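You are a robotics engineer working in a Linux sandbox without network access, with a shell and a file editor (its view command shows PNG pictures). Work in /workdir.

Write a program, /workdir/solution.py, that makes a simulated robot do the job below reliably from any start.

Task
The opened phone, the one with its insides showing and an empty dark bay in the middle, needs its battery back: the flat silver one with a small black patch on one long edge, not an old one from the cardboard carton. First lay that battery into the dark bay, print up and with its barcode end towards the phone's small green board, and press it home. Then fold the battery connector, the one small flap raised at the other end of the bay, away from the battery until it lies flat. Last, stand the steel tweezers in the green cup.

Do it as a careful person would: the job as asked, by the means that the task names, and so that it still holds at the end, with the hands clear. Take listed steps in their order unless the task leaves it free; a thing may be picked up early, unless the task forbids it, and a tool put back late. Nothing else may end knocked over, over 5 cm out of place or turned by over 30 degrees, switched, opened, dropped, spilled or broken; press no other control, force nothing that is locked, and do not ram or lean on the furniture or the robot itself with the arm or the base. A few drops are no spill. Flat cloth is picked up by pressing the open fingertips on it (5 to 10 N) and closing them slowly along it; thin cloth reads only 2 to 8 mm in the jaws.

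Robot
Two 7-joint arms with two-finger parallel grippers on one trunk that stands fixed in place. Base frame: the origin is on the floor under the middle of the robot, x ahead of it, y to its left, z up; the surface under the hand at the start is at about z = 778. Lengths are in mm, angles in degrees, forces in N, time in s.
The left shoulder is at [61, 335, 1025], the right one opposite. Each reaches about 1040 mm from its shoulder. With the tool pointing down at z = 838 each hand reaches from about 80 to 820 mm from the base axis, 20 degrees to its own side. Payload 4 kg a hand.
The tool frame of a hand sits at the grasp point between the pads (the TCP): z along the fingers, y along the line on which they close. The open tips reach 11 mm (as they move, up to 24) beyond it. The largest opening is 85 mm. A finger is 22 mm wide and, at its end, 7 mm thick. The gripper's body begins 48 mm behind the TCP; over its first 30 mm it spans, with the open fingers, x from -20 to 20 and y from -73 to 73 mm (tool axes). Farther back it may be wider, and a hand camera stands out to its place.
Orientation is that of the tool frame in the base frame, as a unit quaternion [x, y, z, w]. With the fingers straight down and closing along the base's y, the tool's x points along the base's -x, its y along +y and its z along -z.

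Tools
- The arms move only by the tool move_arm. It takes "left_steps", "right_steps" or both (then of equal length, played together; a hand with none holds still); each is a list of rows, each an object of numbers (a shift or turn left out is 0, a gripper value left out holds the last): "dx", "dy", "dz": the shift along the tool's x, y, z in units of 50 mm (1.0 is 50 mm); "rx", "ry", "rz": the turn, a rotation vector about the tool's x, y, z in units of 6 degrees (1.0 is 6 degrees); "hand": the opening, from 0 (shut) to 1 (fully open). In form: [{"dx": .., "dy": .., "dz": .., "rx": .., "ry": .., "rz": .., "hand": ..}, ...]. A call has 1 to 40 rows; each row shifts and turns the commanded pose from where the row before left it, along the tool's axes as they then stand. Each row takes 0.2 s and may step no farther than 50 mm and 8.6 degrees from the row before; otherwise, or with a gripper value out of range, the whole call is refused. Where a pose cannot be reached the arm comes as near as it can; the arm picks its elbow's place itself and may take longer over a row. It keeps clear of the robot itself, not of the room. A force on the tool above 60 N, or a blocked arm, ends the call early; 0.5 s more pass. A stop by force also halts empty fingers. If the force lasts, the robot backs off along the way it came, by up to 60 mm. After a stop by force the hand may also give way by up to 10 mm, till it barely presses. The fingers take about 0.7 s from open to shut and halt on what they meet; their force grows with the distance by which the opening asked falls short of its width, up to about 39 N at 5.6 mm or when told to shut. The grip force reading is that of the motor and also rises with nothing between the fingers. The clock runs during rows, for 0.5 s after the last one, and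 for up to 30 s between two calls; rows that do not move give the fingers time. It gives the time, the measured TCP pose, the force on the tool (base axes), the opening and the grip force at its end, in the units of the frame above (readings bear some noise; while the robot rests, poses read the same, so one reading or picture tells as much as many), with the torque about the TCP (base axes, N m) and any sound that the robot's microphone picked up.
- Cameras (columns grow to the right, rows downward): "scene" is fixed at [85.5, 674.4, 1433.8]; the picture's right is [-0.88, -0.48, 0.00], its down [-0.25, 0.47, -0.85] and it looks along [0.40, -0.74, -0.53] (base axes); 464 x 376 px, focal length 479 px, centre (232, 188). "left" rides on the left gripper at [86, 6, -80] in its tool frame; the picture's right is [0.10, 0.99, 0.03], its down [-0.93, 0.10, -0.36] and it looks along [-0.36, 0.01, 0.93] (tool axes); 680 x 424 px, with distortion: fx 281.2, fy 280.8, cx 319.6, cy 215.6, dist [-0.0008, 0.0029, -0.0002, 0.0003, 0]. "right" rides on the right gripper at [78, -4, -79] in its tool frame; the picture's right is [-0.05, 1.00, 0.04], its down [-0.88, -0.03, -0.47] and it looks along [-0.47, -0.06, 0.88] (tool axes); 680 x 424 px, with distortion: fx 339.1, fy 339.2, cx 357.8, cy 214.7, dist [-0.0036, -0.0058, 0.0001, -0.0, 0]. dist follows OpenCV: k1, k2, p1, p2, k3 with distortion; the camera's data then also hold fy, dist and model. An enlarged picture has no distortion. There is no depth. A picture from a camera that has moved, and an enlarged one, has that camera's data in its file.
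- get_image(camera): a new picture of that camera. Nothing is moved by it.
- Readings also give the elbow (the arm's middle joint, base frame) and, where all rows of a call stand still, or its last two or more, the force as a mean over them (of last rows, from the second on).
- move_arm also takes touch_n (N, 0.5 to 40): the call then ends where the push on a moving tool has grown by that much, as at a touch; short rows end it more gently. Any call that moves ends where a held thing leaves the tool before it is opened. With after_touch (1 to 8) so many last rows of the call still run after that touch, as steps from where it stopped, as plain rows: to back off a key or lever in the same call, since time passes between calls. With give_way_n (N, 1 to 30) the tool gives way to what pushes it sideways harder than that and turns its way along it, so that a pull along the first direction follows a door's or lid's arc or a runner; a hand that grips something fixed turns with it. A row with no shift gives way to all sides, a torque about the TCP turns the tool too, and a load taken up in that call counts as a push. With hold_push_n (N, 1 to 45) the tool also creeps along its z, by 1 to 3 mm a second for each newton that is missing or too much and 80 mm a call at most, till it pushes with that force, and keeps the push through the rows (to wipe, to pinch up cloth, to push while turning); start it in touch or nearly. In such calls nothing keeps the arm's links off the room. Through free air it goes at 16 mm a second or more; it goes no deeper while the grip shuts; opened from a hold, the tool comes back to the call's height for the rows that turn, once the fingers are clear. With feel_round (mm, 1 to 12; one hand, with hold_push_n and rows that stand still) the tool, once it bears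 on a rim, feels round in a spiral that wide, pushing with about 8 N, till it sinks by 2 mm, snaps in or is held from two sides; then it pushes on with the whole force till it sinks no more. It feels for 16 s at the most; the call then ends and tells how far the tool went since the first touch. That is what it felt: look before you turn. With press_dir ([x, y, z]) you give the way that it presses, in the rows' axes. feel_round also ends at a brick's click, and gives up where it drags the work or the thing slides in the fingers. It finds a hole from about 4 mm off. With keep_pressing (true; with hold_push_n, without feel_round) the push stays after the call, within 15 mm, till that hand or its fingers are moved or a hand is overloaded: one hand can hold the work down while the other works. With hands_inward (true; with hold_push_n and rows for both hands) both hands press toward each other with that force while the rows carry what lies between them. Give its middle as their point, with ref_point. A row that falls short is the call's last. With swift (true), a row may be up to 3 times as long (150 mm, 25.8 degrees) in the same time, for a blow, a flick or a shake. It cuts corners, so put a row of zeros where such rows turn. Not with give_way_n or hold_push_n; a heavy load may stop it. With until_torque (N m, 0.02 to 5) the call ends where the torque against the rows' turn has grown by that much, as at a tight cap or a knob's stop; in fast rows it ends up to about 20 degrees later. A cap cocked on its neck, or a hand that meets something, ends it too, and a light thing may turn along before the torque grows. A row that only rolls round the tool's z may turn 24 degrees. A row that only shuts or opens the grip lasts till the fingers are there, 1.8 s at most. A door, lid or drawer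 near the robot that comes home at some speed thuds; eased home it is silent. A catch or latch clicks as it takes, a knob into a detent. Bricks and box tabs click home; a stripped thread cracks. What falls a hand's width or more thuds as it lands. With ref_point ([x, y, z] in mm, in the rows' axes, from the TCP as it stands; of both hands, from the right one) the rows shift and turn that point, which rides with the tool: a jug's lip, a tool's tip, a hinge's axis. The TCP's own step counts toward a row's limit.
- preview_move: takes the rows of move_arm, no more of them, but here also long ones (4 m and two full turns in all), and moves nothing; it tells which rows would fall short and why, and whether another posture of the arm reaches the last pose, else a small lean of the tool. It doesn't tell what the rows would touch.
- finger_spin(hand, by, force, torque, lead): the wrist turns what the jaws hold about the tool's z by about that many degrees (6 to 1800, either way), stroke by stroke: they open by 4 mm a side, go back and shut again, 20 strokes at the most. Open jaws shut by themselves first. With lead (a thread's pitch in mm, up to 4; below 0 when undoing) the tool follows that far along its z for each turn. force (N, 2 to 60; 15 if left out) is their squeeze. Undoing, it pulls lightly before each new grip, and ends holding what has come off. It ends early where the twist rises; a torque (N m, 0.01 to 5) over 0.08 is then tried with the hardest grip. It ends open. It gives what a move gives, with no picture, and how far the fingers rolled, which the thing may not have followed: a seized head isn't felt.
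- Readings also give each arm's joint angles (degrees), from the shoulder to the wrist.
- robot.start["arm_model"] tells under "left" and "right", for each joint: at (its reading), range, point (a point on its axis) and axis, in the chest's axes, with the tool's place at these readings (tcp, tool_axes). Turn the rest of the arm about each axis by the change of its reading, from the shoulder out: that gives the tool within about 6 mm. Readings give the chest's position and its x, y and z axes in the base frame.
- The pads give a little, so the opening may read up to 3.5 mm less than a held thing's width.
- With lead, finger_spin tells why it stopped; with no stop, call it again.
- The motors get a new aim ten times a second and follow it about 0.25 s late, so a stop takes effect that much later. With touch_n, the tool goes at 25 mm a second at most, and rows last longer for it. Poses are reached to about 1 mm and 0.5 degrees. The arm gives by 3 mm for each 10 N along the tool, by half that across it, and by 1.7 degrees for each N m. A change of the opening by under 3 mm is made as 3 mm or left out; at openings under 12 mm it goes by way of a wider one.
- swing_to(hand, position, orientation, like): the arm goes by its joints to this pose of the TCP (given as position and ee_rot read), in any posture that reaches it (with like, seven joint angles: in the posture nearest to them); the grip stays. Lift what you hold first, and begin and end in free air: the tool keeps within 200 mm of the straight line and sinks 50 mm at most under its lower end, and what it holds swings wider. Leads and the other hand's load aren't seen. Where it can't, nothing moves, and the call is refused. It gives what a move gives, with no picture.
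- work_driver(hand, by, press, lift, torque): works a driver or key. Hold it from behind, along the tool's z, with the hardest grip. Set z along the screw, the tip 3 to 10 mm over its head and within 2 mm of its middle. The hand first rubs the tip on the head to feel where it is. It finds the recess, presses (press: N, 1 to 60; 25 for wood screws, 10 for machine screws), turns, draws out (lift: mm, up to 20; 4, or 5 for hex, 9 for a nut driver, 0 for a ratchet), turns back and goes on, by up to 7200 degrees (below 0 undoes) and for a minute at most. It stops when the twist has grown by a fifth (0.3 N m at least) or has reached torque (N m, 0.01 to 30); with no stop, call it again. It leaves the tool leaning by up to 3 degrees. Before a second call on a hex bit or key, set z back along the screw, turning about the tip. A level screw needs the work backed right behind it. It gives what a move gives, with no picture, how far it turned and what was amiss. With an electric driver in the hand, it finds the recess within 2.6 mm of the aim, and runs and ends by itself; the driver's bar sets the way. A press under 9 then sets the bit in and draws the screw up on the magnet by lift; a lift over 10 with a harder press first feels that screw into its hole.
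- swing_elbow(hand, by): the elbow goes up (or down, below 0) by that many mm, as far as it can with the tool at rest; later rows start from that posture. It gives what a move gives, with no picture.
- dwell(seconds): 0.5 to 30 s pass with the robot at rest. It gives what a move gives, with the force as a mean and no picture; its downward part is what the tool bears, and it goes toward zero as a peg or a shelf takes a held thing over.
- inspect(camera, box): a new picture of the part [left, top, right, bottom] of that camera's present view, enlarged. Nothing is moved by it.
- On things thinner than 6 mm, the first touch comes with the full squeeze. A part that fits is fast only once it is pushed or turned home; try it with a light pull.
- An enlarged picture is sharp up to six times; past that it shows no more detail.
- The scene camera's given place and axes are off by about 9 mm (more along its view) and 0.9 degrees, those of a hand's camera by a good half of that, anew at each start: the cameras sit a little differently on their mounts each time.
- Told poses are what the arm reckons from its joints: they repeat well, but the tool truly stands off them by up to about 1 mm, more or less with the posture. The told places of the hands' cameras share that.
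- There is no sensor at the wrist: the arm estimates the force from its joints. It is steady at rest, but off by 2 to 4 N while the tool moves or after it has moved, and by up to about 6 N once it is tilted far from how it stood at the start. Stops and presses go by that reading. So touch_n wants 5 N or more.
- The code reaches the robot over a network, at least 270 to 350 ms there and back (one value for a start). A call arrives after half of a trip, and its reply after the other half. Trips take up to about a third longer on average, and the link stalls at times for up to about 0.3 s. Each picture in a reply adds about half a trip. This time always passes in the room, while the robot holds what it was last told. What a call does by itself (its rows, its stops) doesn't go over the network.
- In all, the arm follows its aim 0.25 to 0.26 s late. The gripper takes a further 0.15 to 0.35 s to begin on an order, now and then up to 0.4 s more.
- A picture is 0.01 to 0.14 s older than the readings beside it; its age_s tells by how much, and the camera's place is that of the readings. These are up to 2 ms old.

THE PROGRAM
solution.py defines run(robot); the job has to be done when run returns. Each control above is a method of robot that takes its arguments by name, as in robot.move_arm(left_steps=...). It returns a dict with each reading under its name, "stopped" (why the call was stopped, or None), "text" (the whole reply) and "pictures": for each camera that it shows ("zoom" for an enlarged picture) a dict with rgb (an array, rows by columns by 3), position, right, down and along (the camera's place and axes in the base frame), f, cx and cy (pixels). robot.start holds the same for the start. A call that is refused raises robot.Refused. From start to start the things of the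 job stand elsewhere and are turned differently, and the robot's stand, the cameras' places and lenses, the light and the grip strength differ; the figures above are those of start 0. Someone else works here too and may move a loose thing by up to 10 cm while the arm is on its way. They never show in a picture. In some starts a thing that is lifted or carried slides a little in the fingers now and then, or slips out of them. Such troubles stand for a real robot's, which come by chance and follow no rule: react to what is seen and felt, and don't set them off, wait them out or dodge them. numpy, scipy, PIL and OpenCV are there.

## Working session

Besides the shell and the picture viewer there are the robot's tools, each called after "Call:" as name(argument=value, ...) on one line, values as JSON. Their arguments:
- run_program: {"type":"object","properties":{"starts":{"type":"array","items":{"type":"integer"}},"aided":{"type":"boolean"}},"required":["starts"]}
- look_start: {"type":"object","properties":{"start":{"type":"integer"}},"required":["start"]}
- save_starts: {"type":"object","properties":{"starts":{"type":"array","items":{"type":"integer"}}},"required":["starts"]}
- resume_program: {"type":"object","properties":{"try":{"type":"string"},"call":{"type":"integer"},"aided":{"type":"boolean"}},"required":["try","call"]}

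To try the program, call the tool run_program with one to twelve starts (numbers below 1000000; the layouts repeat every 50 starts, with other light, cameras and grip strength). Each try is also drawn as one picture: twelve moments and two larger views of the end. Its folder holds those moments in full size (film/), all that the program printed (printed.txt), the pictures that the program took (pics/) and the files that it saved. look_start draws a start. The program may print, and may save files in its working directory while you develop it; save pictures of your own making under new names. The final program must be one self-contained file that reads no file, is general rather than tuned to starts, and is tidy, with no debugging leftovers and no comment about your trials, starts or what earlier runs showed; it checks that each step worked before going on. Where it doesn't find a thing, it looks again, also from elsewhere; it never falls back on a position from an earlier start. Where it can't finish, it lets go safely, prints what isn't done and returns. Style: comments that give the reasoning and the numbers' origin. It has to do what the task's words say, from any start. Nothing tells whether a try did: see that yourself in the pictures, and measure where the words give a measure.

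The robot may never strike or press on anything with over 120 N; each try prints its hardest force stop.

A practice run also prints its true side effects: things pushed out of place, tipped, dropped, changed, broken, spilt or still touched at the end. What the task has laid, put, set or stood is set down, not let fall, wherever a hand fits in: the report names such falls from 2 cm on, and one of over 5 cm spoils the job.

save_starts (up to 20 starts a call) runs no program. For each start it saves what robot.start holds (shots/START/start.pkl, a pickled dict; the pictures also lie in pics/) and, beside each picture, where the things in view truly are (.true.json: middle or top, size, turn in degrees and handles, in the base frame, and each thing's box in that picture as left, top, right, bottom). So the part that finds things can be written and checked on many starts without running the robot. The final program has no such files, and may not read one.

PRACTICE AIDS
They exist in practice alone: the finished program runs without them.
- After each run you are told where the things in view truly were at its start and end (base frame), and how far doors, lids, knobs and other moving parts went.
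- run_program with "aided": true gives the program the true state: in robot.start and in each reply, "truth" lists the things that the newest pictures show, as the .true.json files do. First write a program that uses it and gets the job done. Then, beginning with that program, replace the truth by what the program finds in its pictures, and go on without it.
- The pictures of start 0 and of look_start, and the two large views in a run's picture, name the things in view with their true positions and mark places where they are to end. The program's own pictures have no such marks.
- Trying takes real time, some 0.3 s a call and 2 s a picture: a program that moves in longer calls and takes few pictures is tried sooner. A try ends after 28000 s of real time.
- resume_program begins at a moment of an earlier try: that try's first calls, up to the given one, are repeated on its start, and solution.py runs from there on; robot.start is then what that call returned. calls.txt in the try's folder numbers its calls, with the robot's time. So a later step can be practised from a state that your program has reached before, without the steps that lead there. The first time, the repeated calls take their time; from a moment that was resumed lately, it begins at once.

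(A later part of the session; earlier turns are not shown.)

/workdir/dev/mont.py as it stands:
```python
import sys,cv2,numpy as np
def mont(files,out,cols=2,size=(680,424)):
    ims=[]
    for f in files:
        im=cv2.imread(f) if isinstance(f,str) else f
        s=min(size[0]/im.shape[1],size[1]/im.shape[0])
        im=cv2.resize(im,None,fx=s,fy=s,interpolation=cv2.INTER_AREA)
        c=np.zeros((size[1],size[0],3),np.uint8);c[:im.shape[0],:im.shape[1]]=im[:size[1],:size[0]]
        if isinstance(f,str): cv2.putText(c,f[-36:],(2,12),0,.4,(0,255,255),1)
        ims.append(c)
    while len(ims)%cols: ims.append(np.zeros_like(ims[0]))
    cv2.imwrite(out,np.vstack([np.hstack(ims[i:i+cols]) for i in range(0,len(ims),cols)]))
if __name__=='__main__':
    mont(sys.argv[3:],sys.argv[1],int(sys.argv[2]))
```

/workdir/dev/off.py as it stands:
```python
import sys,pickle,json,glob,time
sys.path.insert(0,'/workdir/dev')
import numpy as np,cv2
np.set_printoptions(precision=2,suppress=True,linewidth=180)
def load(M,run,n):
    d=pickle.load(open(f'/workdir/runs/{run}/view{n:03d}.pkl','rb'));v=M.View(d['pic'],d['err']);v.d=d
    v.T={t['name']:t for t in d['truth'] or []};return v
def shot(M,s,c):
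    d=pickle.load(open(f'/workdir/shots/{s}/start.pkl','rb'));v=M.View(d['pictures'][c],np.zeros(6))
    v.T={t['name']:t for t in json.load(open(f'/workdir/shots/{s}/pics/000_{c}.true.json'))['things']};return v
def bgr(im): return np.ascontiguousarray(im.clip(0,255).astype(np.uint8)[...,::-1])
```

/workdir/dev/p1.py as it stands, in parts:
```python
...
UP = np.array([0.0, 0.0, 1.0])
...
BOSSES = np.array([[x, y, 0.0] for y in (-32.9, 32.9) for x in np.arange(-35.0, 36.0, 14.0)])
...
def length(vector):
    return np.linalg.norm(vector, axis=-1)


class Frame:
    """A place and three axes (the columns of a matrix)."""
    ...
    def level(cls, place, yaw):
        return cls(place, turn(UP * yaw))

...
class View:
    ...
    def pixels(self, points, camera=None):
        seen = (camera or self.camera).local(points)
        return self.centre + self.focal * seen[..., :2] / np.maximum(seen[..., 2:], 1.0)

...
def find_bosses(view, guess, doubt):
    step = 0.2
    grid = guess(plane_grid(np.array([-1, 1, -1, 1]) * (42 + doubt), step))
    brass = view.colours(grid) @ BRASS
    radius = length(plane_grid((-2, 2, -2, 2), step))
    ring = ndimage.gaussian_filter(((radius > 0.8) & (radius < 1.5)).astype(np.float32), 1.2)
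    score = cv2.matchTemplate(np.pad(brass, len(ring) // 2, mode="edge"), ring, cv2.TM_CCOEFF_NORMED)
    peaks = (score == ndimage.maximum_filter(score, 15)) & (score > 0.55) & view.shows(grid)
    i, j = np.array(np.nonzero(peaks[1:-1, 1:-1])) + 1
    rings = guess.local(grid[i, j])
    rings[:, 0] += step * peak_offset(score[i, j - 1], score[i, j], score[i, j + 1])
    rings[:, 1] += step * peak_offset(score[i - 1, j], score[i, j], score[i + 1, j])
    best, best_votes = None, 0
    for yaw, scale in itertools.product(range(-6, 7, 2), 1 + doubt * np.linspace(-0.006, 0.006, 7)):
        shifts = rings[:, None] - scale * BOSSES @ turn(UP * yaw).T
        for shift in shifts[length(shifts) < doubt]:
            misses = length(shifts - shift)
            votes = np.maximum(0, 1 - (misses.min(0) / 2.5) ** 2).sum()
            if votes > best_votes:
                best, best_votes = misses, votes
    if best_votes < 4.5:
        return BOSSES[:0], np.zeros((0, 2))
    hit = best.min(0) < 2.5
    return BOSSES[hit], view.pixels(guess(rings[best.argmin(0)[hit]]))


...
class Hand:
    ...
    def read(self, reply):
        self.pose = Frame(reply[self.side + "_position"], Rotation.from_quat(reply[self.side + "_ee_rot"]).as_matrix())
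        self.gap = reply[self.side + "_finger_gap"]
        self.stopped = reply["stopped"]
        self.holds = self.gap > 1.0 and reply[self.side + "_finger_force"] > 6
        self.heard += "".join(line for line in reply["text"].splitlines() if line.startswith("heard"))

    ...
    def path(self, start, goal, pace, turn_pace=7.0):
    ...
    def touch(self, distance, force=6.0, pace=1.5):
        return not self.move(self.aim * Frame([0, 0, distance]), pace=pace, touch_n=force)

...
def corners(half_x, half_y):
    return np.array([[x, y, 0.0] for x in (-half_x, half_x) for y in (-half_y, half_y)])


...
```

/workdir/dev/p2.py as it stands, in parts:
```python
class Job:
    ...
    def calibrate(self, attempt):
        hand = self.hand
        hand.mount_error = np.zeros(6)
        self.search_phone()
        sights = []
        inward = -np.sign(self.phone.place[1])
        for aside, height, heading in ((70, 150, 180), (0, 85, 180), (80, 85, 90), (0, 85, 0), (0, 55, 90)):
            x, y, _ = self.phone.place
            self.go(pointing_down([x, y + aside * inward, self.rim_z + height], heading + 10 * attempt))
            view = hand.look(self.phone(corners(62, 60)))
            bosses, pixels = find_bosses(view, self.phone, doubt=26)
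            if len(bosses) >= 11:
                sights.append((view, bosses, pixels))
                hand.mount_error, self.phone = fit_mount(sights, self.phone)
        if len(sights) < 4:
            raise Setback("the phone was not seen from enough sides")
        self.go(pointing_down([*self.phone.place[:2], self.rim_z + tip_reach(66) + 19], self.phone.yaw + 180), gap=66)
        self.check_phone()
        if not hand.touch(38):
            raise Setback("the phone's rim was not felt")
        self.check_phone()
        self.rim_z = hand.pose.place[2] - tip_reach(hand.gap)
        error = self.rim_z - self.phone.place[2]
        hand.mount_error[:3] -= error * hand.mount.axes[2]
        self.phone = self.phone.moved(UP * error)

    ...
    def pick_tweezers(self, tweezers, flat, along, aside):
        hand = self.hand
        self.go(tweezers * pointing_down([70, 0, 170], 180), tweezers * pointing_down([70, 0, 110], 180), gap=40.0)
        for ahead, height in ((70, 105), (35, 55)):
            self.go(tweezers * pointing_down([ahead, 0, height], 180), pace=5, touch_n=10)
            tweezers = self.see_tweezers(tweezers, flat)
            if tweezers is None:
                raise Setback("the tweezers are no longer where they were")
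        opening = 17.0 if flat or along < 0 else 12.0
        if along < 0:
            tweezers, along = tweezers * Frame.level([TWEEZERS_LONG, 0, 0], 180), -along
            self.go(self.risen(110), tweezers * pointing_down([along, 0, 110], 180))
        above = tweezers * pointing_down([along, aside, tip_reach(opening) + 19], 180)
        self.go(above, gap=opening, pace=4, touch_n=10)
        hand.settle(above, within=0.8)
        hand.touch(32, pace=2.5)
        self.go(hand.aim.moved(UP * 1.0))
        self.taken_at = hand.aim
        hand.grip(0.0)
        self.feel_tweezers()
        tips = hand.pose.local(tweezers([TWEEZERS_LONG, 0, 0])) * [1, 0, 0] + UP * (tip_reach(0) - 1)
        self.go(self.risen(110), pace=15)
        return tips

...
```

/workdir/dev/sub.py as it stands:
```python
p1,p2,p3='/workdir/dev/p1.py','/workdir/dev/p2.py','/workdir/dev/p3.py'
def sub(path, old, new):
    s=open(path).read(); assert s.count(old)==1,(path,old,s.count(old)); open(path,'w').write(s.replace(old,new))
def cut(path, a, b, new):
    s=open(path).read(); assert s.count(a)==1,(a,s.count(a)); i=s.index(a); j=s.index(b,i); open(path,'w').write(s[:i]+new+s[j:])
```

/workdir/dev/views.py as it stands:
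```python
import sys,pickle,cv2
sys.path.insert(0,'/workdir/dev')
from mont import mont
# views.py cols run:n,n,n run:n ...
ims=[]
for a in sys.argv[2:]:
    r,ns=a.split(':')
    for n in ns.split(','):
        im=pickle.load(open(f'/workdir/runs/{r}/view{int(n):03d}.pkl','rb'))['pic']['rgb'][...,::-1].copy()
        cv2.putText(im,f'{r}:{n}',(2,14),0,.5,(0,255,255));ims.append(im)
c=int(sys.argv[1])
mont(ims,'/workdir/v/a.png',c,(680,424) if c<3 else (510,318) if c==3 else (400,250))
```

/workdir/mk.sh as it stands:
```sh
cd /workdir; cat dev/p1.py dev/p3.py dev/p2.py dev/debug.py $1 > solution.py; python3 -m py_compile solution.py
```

Call:
run_program(starts=[3,11,14], aided=true)

```text
start 3: the program ran to its end; ended at 197 s after 101 calls; force stops 0; side effects: none; picture: runs/019_start3/film.png
truly, at the start (base frame, mm): opened phone middle [421.0, 138.0, 788.0], turned -88.0 degrees; battery connector middle [443.0, 159.0, 796.0], turned to 91.0 degrees (shut 0.0, open 100.0); steel tweezers middle [466.0, -28.0, 790.0], turned 25.0 degrees; green cup middle [918.0, -107.0, 817.0], turned 163.0 degrees; taped camera module middle [392.0, 339.0, 902.0], turned 4.0 degrees; lens sticker strip middle [440.0, 345.0, 866.0], turned 4.0 degrees; carded battery middle [484.0, 475.0, 947.0], turned -120.0 degrees; green display box middle [491.0, 414.0, 893.0], turned -86.0 degrees; blue sticker middle [344.0, 339.0, 871.0], turned 4.0 degrees; green display box middle [491.0, 415.0, 854.0], turned -86.0 degrees; soldering iron middle [372.0, -208.0, 856.0], turned -170.0 degrees; screen protector pack middle [508.0, 307.0, 796.0], turned -85.0 degrees; green display box middle [491.0, 415.0, 814.0], turned -86.0 degrees; wooden-handled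 pry stick middle [537.0, 264.0, 790.0], turned 1.0 degrees; flux pen middle [552.0, 265.0, 797.0], turned 3.0 degrees; pry card middle [395.0, 241.0, 786.0], turned -6.0 degrees
truly, at the end (base frame, mm): opened phone middle [421.0, 138.0, 788.0], turned -88.0 degrees; battery connector middle [443.0, 159.0, 796.0], turned to 91.0 degrees (shut 0.0, open 100.0); steel tweezers middle [727.0, -120.0, 789.0], turned -117.0 degrees; green cup middle [918.0, -107.0, 817.0], turned 163.0 degrees; white cable box middle [787.0, -111.0, 820.0], turned -89.0 degrees; steel tweezers leg middle [727.0, -120.0, 783.0], turned to -0.0 degrees (shut 0.0, open 5.0); thin tape roll middle [626.0, -54.0, 802.0], turned -86.0 degrees; charging flex cable middle [596.0, -81.0, 789.0], turned -86.0 degrees; glue tube middle [590.0, -179.0, 825.0], turned 20.0 degrees; lilac cable box middle [606.0, -184.0, 798.0], turned -86.0 degrees; black charger middle [588.0, -106.0, 795.0], turned 14.0 degrees; ribbon cable middle [590.0, -15.0, 788.0], turned -89.0 degrees; masking tape roll middle [723.0, 94.0, 801.0], turned -86.0 degrees; clear phone case middle [602.0, 39.0, 792.0], turned -87.0 degrees; blue phone middle [718.0, 104.0, 787.0], turned -86.0 degrees; carded battery middle [484.0, 475.0, 947.0], turned -120.0 degrees
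truly, parts that move: battery connector turns from 0 (shut) to 100 (open) degrees: 91 at the start, 91 to 91 on the way, 91 at the end; steel tweezers leg turns from 0 (shut) to 5 (open) degrees: -0 at the start, -0 to 5.1 on the way, -0 at the end; grey screwdriver swivel cap turns from 0 (shut) to 360 (open) degrees: 0 at the start, 0 to 0 on the way, -0 at the end; phone power key slides from 0 (shut) to 1 (open) mm: -0 at the start, -0 to -0 on the way, -0 at the end; display connector turns from 0 (shut) to 100 (open) degrees: -0 at the start, -0 to -0 on the way, -0 at the end; phone volume key slides from 0 (shut) to 1 (open) mm: -0 at the start, -0 to -0 on the way, -0 at the end; pink screwdriver swivel cap turns from 0 (shut) to 360 (open) degrees: 0.1 at the start, 0.1 to 0.2 on the way, 0.2 at the end; sim tray catch slides from 0 (shut) to 1 (open) mm: -0 at the start, -0 to -0 on the way, -0 at the end
setback: a move was cut short: stopped in row 8 (right hand): the force on the tool changed by as much as was asked; the commanded pose now lies on the row's line, as far along as the tool got

start 11: the program ran to its end; ended at 193 s after 100 calls; force stops 0; side effects: none; picture: runs/019_start11/film.png
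truly, at the start (base frame, mm): opened phone middle [401.0, 50.0, 791.0], turned -96.0 degrees; battery connector middle [425.0, 67.0, 799.0], turned to 96.0 degrees (shut 0.0, open 100.0); steel tweezers middle [433.0, -123.0, 792.0], turned 8.0 degrees; green cup middle [825.0, -272.0, 820.0], turned 83.0 degrees; taped camera module middle [399.0, 253.0, 905.0], turned -4.0 degrees; lens sticker strip middle [447.0, 253.0, 868.0], turned -4.0 degrees; blue sticker middle [352.0, 260.0, 874.0], turned -4.0 degrees; carded battery middle [493.0, 368.0, 950.0], turned -91.0 degrees; green display box middle [506.0, 314.0, 896.0], turned -94.0 degrees; soldering iron middle [305.0, -286.0, 859.0], turned -177.0 degrees; grey screwdriver swivel cap middle [439.0, -157.0, 797.0], turned to 0.0 degrees (shut 0.0, open 360.0); pink precision screwdriver middle [409.0, -183.0, 795.0], turned 176.0 degrees; grey precision screwdriver middle [385.0, -162.0, 796.0], turned -175.0 degrees; pink screwdriver swivel cap middle [467.0, -187.0, 795.0], turned to 0.2 degrees (shut 0.0, open 360.0); cleaning toothbrush middle [399.0, -207.0, 797.0], turned -5.0 degrees; steel tweezers leg middle [433.0, -129.0, 792.0], turned to -0.0 degrees (shut 0.0, open 5.0)
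truly, at the end (base frame, mm): opened phone middle [401.0, 50.0, 791.0], turned -96.0 degrees; steel tweezers middle [843.0, -275.0, 847.0], turned 3.0 degrees; green cup middle [827.0, -272.0, 820.0], turned 84.0 degrees; carded battery middle [493.0, 368.0, 950.0], turned -91.0 degrees; phone middle frame middle [535.0, -27.0, 802.0], turned -96.0 degrees; clear phone case middle [567.0, -73.0, 795.0], turned -95.0 degrees; thin tape roll middle [577.0, -169.0, 804.0], turned -94.0 degrees; masking tape roll middle [694.0, -34.0, 804.0], turned -94.0 degrees; ribbon cable middle [547.0, -125.0, 791.0], turned -97.0 degrees; blue phone middle [690.0, -24.0, 789.0], turned -94.0 degrees; dead circuit board middle [589.0, 51.0, 790.0], turned -94.0 degrees; sim tray middle [495.0, -3.0, 791.0], turned -79.0 degrees; phone back cover middle [498.0, 9.0, 790.0], turned -96.0 degrees; charging flex cable middle [545.0, -191.0, 791.0], turned -94.0 degrees; silicone repair mat middle [477.0, -23.0, 788.0], turned -94.0 degrees; black charger middle [533.0, -215.0, 798.0], turned 6.0 degrees
truly, parts that move: battery connector turns from 0 (shut) to 100 (open) degrees: 96 at the start, 96 to 96 on the way, 96 at the end; grey screwdriver swivel cap turns from 0 (shut) to 360 (open) degrees: 0 at the start, -7.9 to 0.1 on the way, 0.1 at the end; pink screwdriver swivel cap turns from 0 (shut) to 360 (open) degrees: 0.2 at the start, 0.2 to 0.2 on the way, 0.2 at the end; steel tweezers leg turns from 0 (shut) to 5 (open) degrees: -0 at the start, -0 to 5.1 on the way, -0 at the end; display connector turns from 0 (shut) to 100 (open) degrees: -0 at the start, -0 to -0 on the way, -0 at the end; phone power key slides from 0 (shut) to 1 (open) mm: -0 at the start, -0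 to -0 on the way, -0 at the end; phone volume key slides from 0 (shut) to 1 (open) mm: -0 at the start, -0 to -0 on the way, -0 at the end
setback: the tweezers are not in the fingers
setback: the tweezers are not in the fingers

start 14: the program crashed; ended at 29 s after 18 calls; force stops 0; side effects: none; picture: runs/019_start14/film.png
truly, at the start (base frame, mm): opened phone middle [400.0, 81.0, 792.0], turned -96.0 degrees; battery connector middle [424.0, 99.0, 800.0], turned to 93.3 degrees (shut 0.0, open 100.0); steel tweezers middle [427.0, -94.0, 794.0], turned 11.0 degrees; green cup middle [841.0, -230.0, 821.0], turned 89.0 degrees; taped camera module middle [397.0, 284.0, 906.0], turned -4.0 degrees; lens sticker strip middle [446.0, 284.0, 870.0], turned -4.0 degrees; blue sticker middle [350.0, 291.0, 876.0], turned -4.0 degrees; soldering iron middle [306.0, -255.0, 860.0], turned -177.0 degrees; green display box middle [504.0, 346.0, 900.0], turned -93.0 degrees; glue tube middle [526.0, -255.0, 828.0], turned 12.0 degrees; flat black brush middle [418.0, -214.0, 800.0], turned 17.0 degrees; pink precision screwdriver middle [410.0, -151.0, 796.0], turned 176.0 degrees; cleaning toothbrush middle [400.0, -175.0, 798.0], turned -5.0 degrees; grey screwdriver swivel cap middle [439.0, -125.0, 798.0], turned to 0.0 degrees (shut 0.0, open 360.0); pink screwdriver swivel cap middle [467.0, -155.0, 797.0], turned to 0.1 degrees (shut 0.0, open 360.0); grey precision screwdriver middle [385.0, -130.0, 798.0], turned -175.0 degrees
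truly, at the end (base frame, mm): opened phone middle [400.0, 81.0, 792.0], turned -96.0 degrees; battery connector middle [424.0, 99.0, 800.0], turned to 93.3 degrees (shut 0.0, open 100.0); steel tweezers middle [427.0, -94.0, 794.0], turned 11.0 degrees; green cup middle [841.0, -230.0, 821.0], turned 89.0 degrees; display connector middle [395.0, 108.0, 794.0], turned to -0.0 degrees (shut 0.0, open 100.0); phone power key middle [364.0, 103.0, 793.0], slid to -0.0 (shut 0.0, open 1.0); main board middle [405.0, 130.0, 793.0], turned -94.0 degrees; phone volume key middle [367.0, 130.0, 793.0], slid to -0.0 (shut 0.0, open 1.0); silicone repair mat middle [476.0, 8.0, 789.0], turned -94.0 degrees; phone back cover middle [498.0, 41.0, 791.0], turned -95.0 degrees; sim tray middle [495.0, 30.0, 792.0], turned -79.0 degrees; board cover middle [497.0, 87.0, 792.0], turned -95.0 degrees; tiny screw middle [473.0, -22.0, 792.0], turned 58.0 degrees; phone battery middle [377.0, -49.0, 791.0], turned 98.0 degrees; pry card middle [387.0, 187.0, 790.0], turned -14.0 degrees; phone middle frame middle [535.0, 5.0, 803.0], turned -95.0 degrees
truly, parts that move: battery connector turns from 0 (shut) to 100 (open) degrees: 93.3 at the start, 93.3 to 93.3 on the way, 93.3 at the end; grey screwdriver swivel cap turns from 0 (shut) to 360 (open) degrees: 0 at the start, 0 to 0 on the way, 0 at the end; pink screwdriver swivel cap turns from 0 (shut) to 360 (open) degrees: 0.1 at the start, 0.1 to 0.1 on the way, 0.1 at the end; display connector turns from 0 (shut) to 100 (open) degrees: -0 at the start, -0 to -0 on the way, -0 at the end; phone power key slides from 0 (shut) to 1 (open) mm: -0 at the start, -0 to -0 on the way, -0 at the end; phone volume key slides from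 0 (shut) to 1 (open) mm: -0 at the start, -0 to -0 on the way, -0 at the end; steel tweezers leg turns from 0 (shut) to 5 (open) degrees: -0 at the start, -0 to -0 on the way, -0 at the end
setback: the phone has moved between two pictures
Traceback (most recent call last):
  File "solution.py", line 945, in run
    _run(Spy(robot))
    ~~~~^^^^^^^^^^^^
  File "solution.py", line 950, in _run
    job.calibrate(0)
    ~~~~~~~~~~~~~^^^
  File "solution.py", line 937, in g
    P('==', f.__name__, *a, k or ''); r = f(self, *a, **k)
                                          ~^^^^^^^^^^^^^^^
  File "solution.py", line 566, in calibrate
    hand.mount_error, self.phone = fit_mount(sights, self.phone)
                                   ~~~~~~~~~^^^^^^^^^^^^^^^^^^^^
  File "solution.py", line 925, in g
    t = _time.process_time(); r = f(*a, **k)
                                  ~^^^^^^^^^
  File "solution.py", line 414, in fit_mount
    raise Setback("the phone has moved between two pictures")
<run_path>.Setback: the phone has moved between two pictures
```

```bash
cd /workdir && for s in 3 11; do dev/lg 019_start$s 400 | grep "match_tw\|FOUND\|HELD\|SETBACK\|STAND\|TRUTH\|TOUCH" | sed 's/<[^>]*>//g; s/match_tweezers view/v/; s/, )//g; s/(right hand.*//; s/F \[[^]]*\]//;s/steel tweezers//; s/\.0,/,/g' | cut -c1-90 | awk '/^v/{printf "%s ", $0; next}{print}'; echo; done; dev/lg 019_start14 150 | tail -14
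```

```text
#21 r t36 [421.9, 117.2, 808.2]  g 66.40 0.40 stopped in row 15 
v28  -> [(0.87, (0.45, (0.43, (0.42] v29  -> [(0.92] FOUND 0 False [65.29 4.05 5.43] -1.50 2
v32  -> [(0.94] v34  -> [(0.93] #36 r t69 [439.4, -44, 809.6]  g 11.60 0.00 stopped in row 10 
TRUTH  [467, -30, 790.0] -> [467, -30, 874.0] 23.00 1
HELD 0 [-30.22 0.66 19.97] 3.20
TRUTH  [467, -30, 874.0] -> [462, -7, 789.0] 19.00 89
v45  -> [(0.51, (0.46, (0.41, (0.41] v46  -> [(0.49] v47  -> [(0.47] v48  -> [(0.37] v49  -> [(0.35] v45  -> [(0.77, (0.65, (0.53, (0.50] v50  -> [(0.83] FOUND 1 True [69.81 -0.68 4.43] -0.75 89
v53  -> [(0.85] v55  -> [(0.84] #57 r t106 [432.6, -17.3, 813.2]  g 16.50 0.00 stopped in row 9 
TRUTH  [462, -7, 789.0] -> [462, -7, 869.0] 20.00 89
HELD 1 [-30.78 -0.27 25.57] 9.30
TRUTH  [462, -7, 869.0] -> [563, -11, 879.0] -65.00 89
TRUTH  [563, -11, 879.0] -> [522, -37, 793.0] -54.00 90
v67  -> [(0.49, (0.39, (0.38, (0.38] v68  -> [(0.48] v69  -> [(0.37] v70  -> [(0.30, (0.26] v71  -> [(0.28, (0.26] v67  -> [(0.81, (0.68, (0.49, (0.49] v72  -> [(0.88] FOUND 2 True [67.52 -1.12 8.43] -0.75 90
v75  -> [(0.85] v77  -> [(0.84] #79 r t148 [504.2, -12.5, 809.3]  g 16.50 0.10 stopped in row 10 
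TRUTH  [522, -37, 793.0] -> [522, -37, 877.0] -54.00 90
HELD 2 [-30.06 0.18 17.07] 9.30
TRUTH  [522, -37, 877.0] -> [562, -11, 888.0] -65.00 90
TRUTH  [562, -11, 888.0] -> [764, -146, 916.0] -125.00 90
TRUTH  [764, -146, 916.0] -> [727, -120, 789.0] -117.00 90
v90  -> [(0.46, (0.27, (0.26, (0.25] v91  -> [(0.41, (0.22] v92  -> [(0.23] v93  -> [(0.38, (0.26] v94  -> [(0.26] v90  -> [(0.62, (0.50, (0.39, (0.36] v95  -> [(0.73] FOUND 3 True [74.59 0.56 4.43] -2.00 90
v99  -> [(0.70] #100 r t196 [737.1, -103.2, 871.4]  g 40.30 0.00 stopped in row 8 
SETBACK a move was cut short: stopped in row 8 

#21 r t34 [398.8, 29.2, 810.6]  g 66.40 0.60 stopped in row 13 
v28  -> [(0.86, (0.65, (0.38, (0.38] v29  -> [(0.93] FOUND 0 False [62.89 4.17 5.03] -2.50 2
v32  -> [(0.94] v34  -> [(0.91] #36 r t66 [406, -130.2, 815.6]  g 12.00 0.00 stopped in row 8 
TRUTH  [433, -125, 792.0] -> [433, -126, 873.0] 6.00 1
HELD 0 [-27.27 0.59 24.2] 3.20
TRUTH  [433, -126, 873.0] -> [436, -148, 794.0] 1.00 178
v45  -> [(0.91, (0.49, (0.44, (0.44] v46  -> [(0.98] FOUND 1 False [63.7 -3.44 7.03] 0.25 178
v49  -> [(0.98] v51  -> [(0.98] #53 r t94 [410.3, -143.9, 826.8]  g 11.60 0.10 stopped in row 4 
SETBACK the tweezers are not in the fingers
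v60  -> [(0.89, (0.48, (0.46, (0.43] v61  -> [(0.96] FOUND 2 False [63.15 -3.49 7.03] 0.25 178
v64  -> [(0.97] v66  -> [(0.97] #68 r t119 [408.5, -143.8, 826.4]  g 12.00 0.00 stopped in row 4 
SETBACK the tweezers are not in the fingers
v75  -> [(0.90, (0.50, (0.42, (0.40] v76  -> [(0.97, (0.44] FOUND 3 False [63.56 -3.73 7.03] 0.25 178
v79  -> [(0.98] v81  -> [(0.97] #84 r t155 [465.9, -144.5, 814.1]  g 17.20 0.10 stopped in row 9 
TRUTH  [436, -146, 794.0] -> [436, -146, 875.0] 4.00 178
HELD 3 [-29.73 1.67 21.6] 2.80
TRUTH  [436, -146, 875.0] -> [555, -105, 885.0] 47.00 178
TRUTH  [555, -105, 885.0] -> [690, -282, 917.0] 50.00 116
TRUTH  [690, -281, 917.0] -> [832, -272, 939.0] 14.00 106
TRUTH  [832, -272, 939.0] -> [833, -272, 852.0] 14.00 107
#94 r t177 [821.2, -271.9, 887.3]  g 2.80 34.70 stopped in row 20 
TRUTH  [833, -272, 852.0] -> [843, -275, 847.0] 3.00 120
STAND True

== calibrate 0
#4 r t8 [439.4, 30.7, 1030.7] F [-0.2, -1.4, -1.3] g 85.20 0.00
#5 r t9 [439.5, 30.2, 1031.1] F [-0.4, -1.2, -1.4] g 85.20 0.10
match_sketch view7 -> [(0.58, <413.86 63.91 786.60 y-95.00 t0.00>), (0.47, <624.57 281.88 786.60 y100.00 t0.00>), (0.45, <753.25 7.37 786.60 y45.00 t0
fit_phone view8 <413.86 63.91 786.60 y-95.00 t0.00> -> <413.76 63.48 789.43 y-96.34 t0.00>
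#9 r t14 [413.7, -6.9, 936.7] F [1.3, 0.2, 0.4] g 85.20 0.00
fit_mount <413.76 63.48 789.43 y-96.34 t0.00> -> (array([0.01, -0.07, 2.08, 0.51, -0.02, -0.03]), <412.04 63.16 787.19 y-96.36 t0.00>)
#11 r t16 [412.3, 63.9, 871.3] F [0.6, -0.9, 1.2] g 85.20 0.10
fit_mount <412.04 63.16 787.19 y-96.36 t0.00> -> (array([0.01, -0.08, 2.24, 0.5 , 0.37, -0.57]), <411.16 64.27 787.24 y-95.72 t0.00>)
#13 r t20 [411.1, -15.6, 871.3] F [0.3, 1.3, -1.0] g 85.20 0.00
#15 r t24 [411.0, 64.9, 871.8] F [3.0, -2.1, -2.4] g 85.20 0.10
fit_mount <411.16 64.27 787.24 y-95.72 t0.00> -> (array([2.69, -7.77, -8.81, 0.51, 0.36, -0.58]), <398.99 67.25 792.70 y-95.73 t0.00>)
#17 r t28 [399.5, 67.3, 841.4] F [1.2, -1.6, -1.5] g 85.20 0.10
SETBACK the phone has moved between two pictures
```

```bash
cd /workdir; grep "#3[5-8] " runs/019_start11/log.txt | cut -c1-70; python3 dev/views.py 3 019_start14:14,16 019_start11:34
```

```text
#35 r t64 [406.0, -129.7, 830.2] F [0.3, 0.7, 0.6] g 12.00 0.10 j [0 3
#36 r t66 [406.0, -130.2, 815.6] F [0.4, -0.3, 0.6] g 12.00 0.00 j [1 
#37 r t67 [406.4, -130.2, 816.7] F [0.5, -0.3, 0.1] g 12.00 0.00 j [1 
#38 r t69 [406.4, -130.2, 816.6] F [0.8, -0.2, -0.2] g 3.20 34.80 j [1
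```

View /workdir/v/a.png

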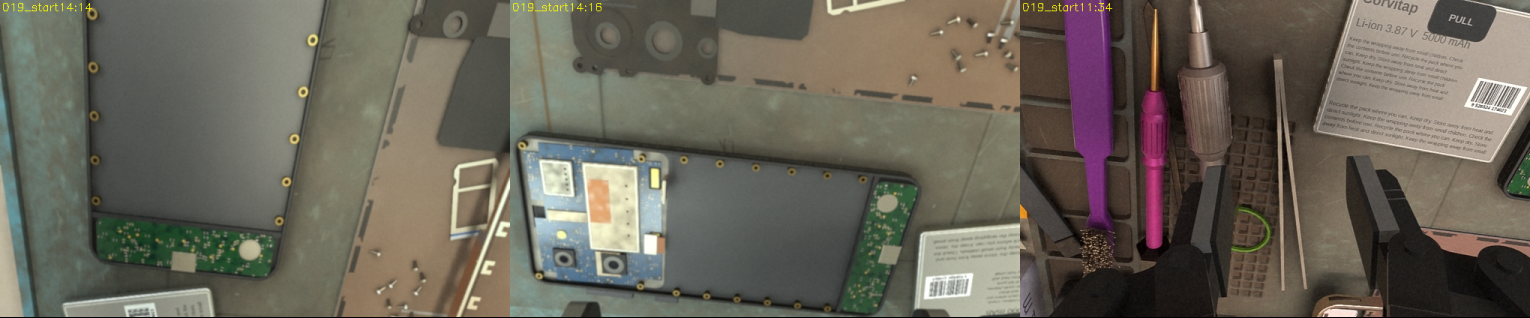

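```bash
cd /workdir/dev && python3 - <<'E'
from sub import *
sub(p1,'''    return BOSSES[hit], view.pixels(guess(rings[best.argmin(0)[hit]]))
''','''    bosses, rings = BOSSES[hit], rings[best.argmin(0)[hit]]
    true = length((bosses + UP) @ np.linalg.lstsq(bosses + UP, rings, rcond=None)[0] - rings) < 0.9
    return bosses[true], view.pixels(guess(rings[true]))
''')
sub(p2,"(80, 85, 90)","(45, 85, 90)")
sub(p2,"self.phone(corners(62, 60))","self.phone(corners(75, 72))")
sub(p2,'''        hand.touch(32, pace=2.5)
''','''        hand.touch(32, pace=2.5)
        hand.touch(14)
''')
E
cd ..; bash mk.sh; cat dev/p1.py dev/p3.py > /tmp/lib.py; python3 - <<'E'
import sys,re;sys.path.insert(0,'dev');sys.path.insert(0,'/tmp')
from off import *
import lib as M
from lib import *
v=load(M,'019_start14',16);print(len(find_bosses(v,Frame.level([411.16,64.27,787.24],-95.7),26)[0]))
for f in sorted(glob.glob('runs/015_start*/log.txt'))[:7]:
    run=f.split('/')[1];L=open(f).read();o=[]
    for n,x,y,z,w in re.findall(r'fit_phone view(\d+) <(\S+) (\S+) (\S+) y(\S+) .*-> <',L):
        o.append('%s:%d'%(n,len(find_bosses(load(M,run,int(n)),Frame.level([float(x),float(y),float(z)],float(w)),25 if int(n)<10 else 6.5)[0])))
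    print(run,*o)
E
```

```text
10
015_start0 7:12 19:12 21:8 36:8 39:5 41:5 45:12 53:12 61:12
015_start10
015_start2 7:12 19:12 21:8 45:12 87:8 106:8 109:0 121:12 129:12 139:12
015_start3 7:12 19:12 21:10 36:8 39:0 43:12 51:12 59:12
015_start5 7:12 19:12 21:9 37:8 40:0 51:0 55:0 66:0 74:0 78:12 86:12 96:12
015_start6 7:12 19:12 21:9 36:8 39:0 50:0 61:0 72:0 78:0 82:12 90:12 100:12
015_start7 7:12 19:12 21:10 37:8 40:0 44:12 52:12 60:12
```

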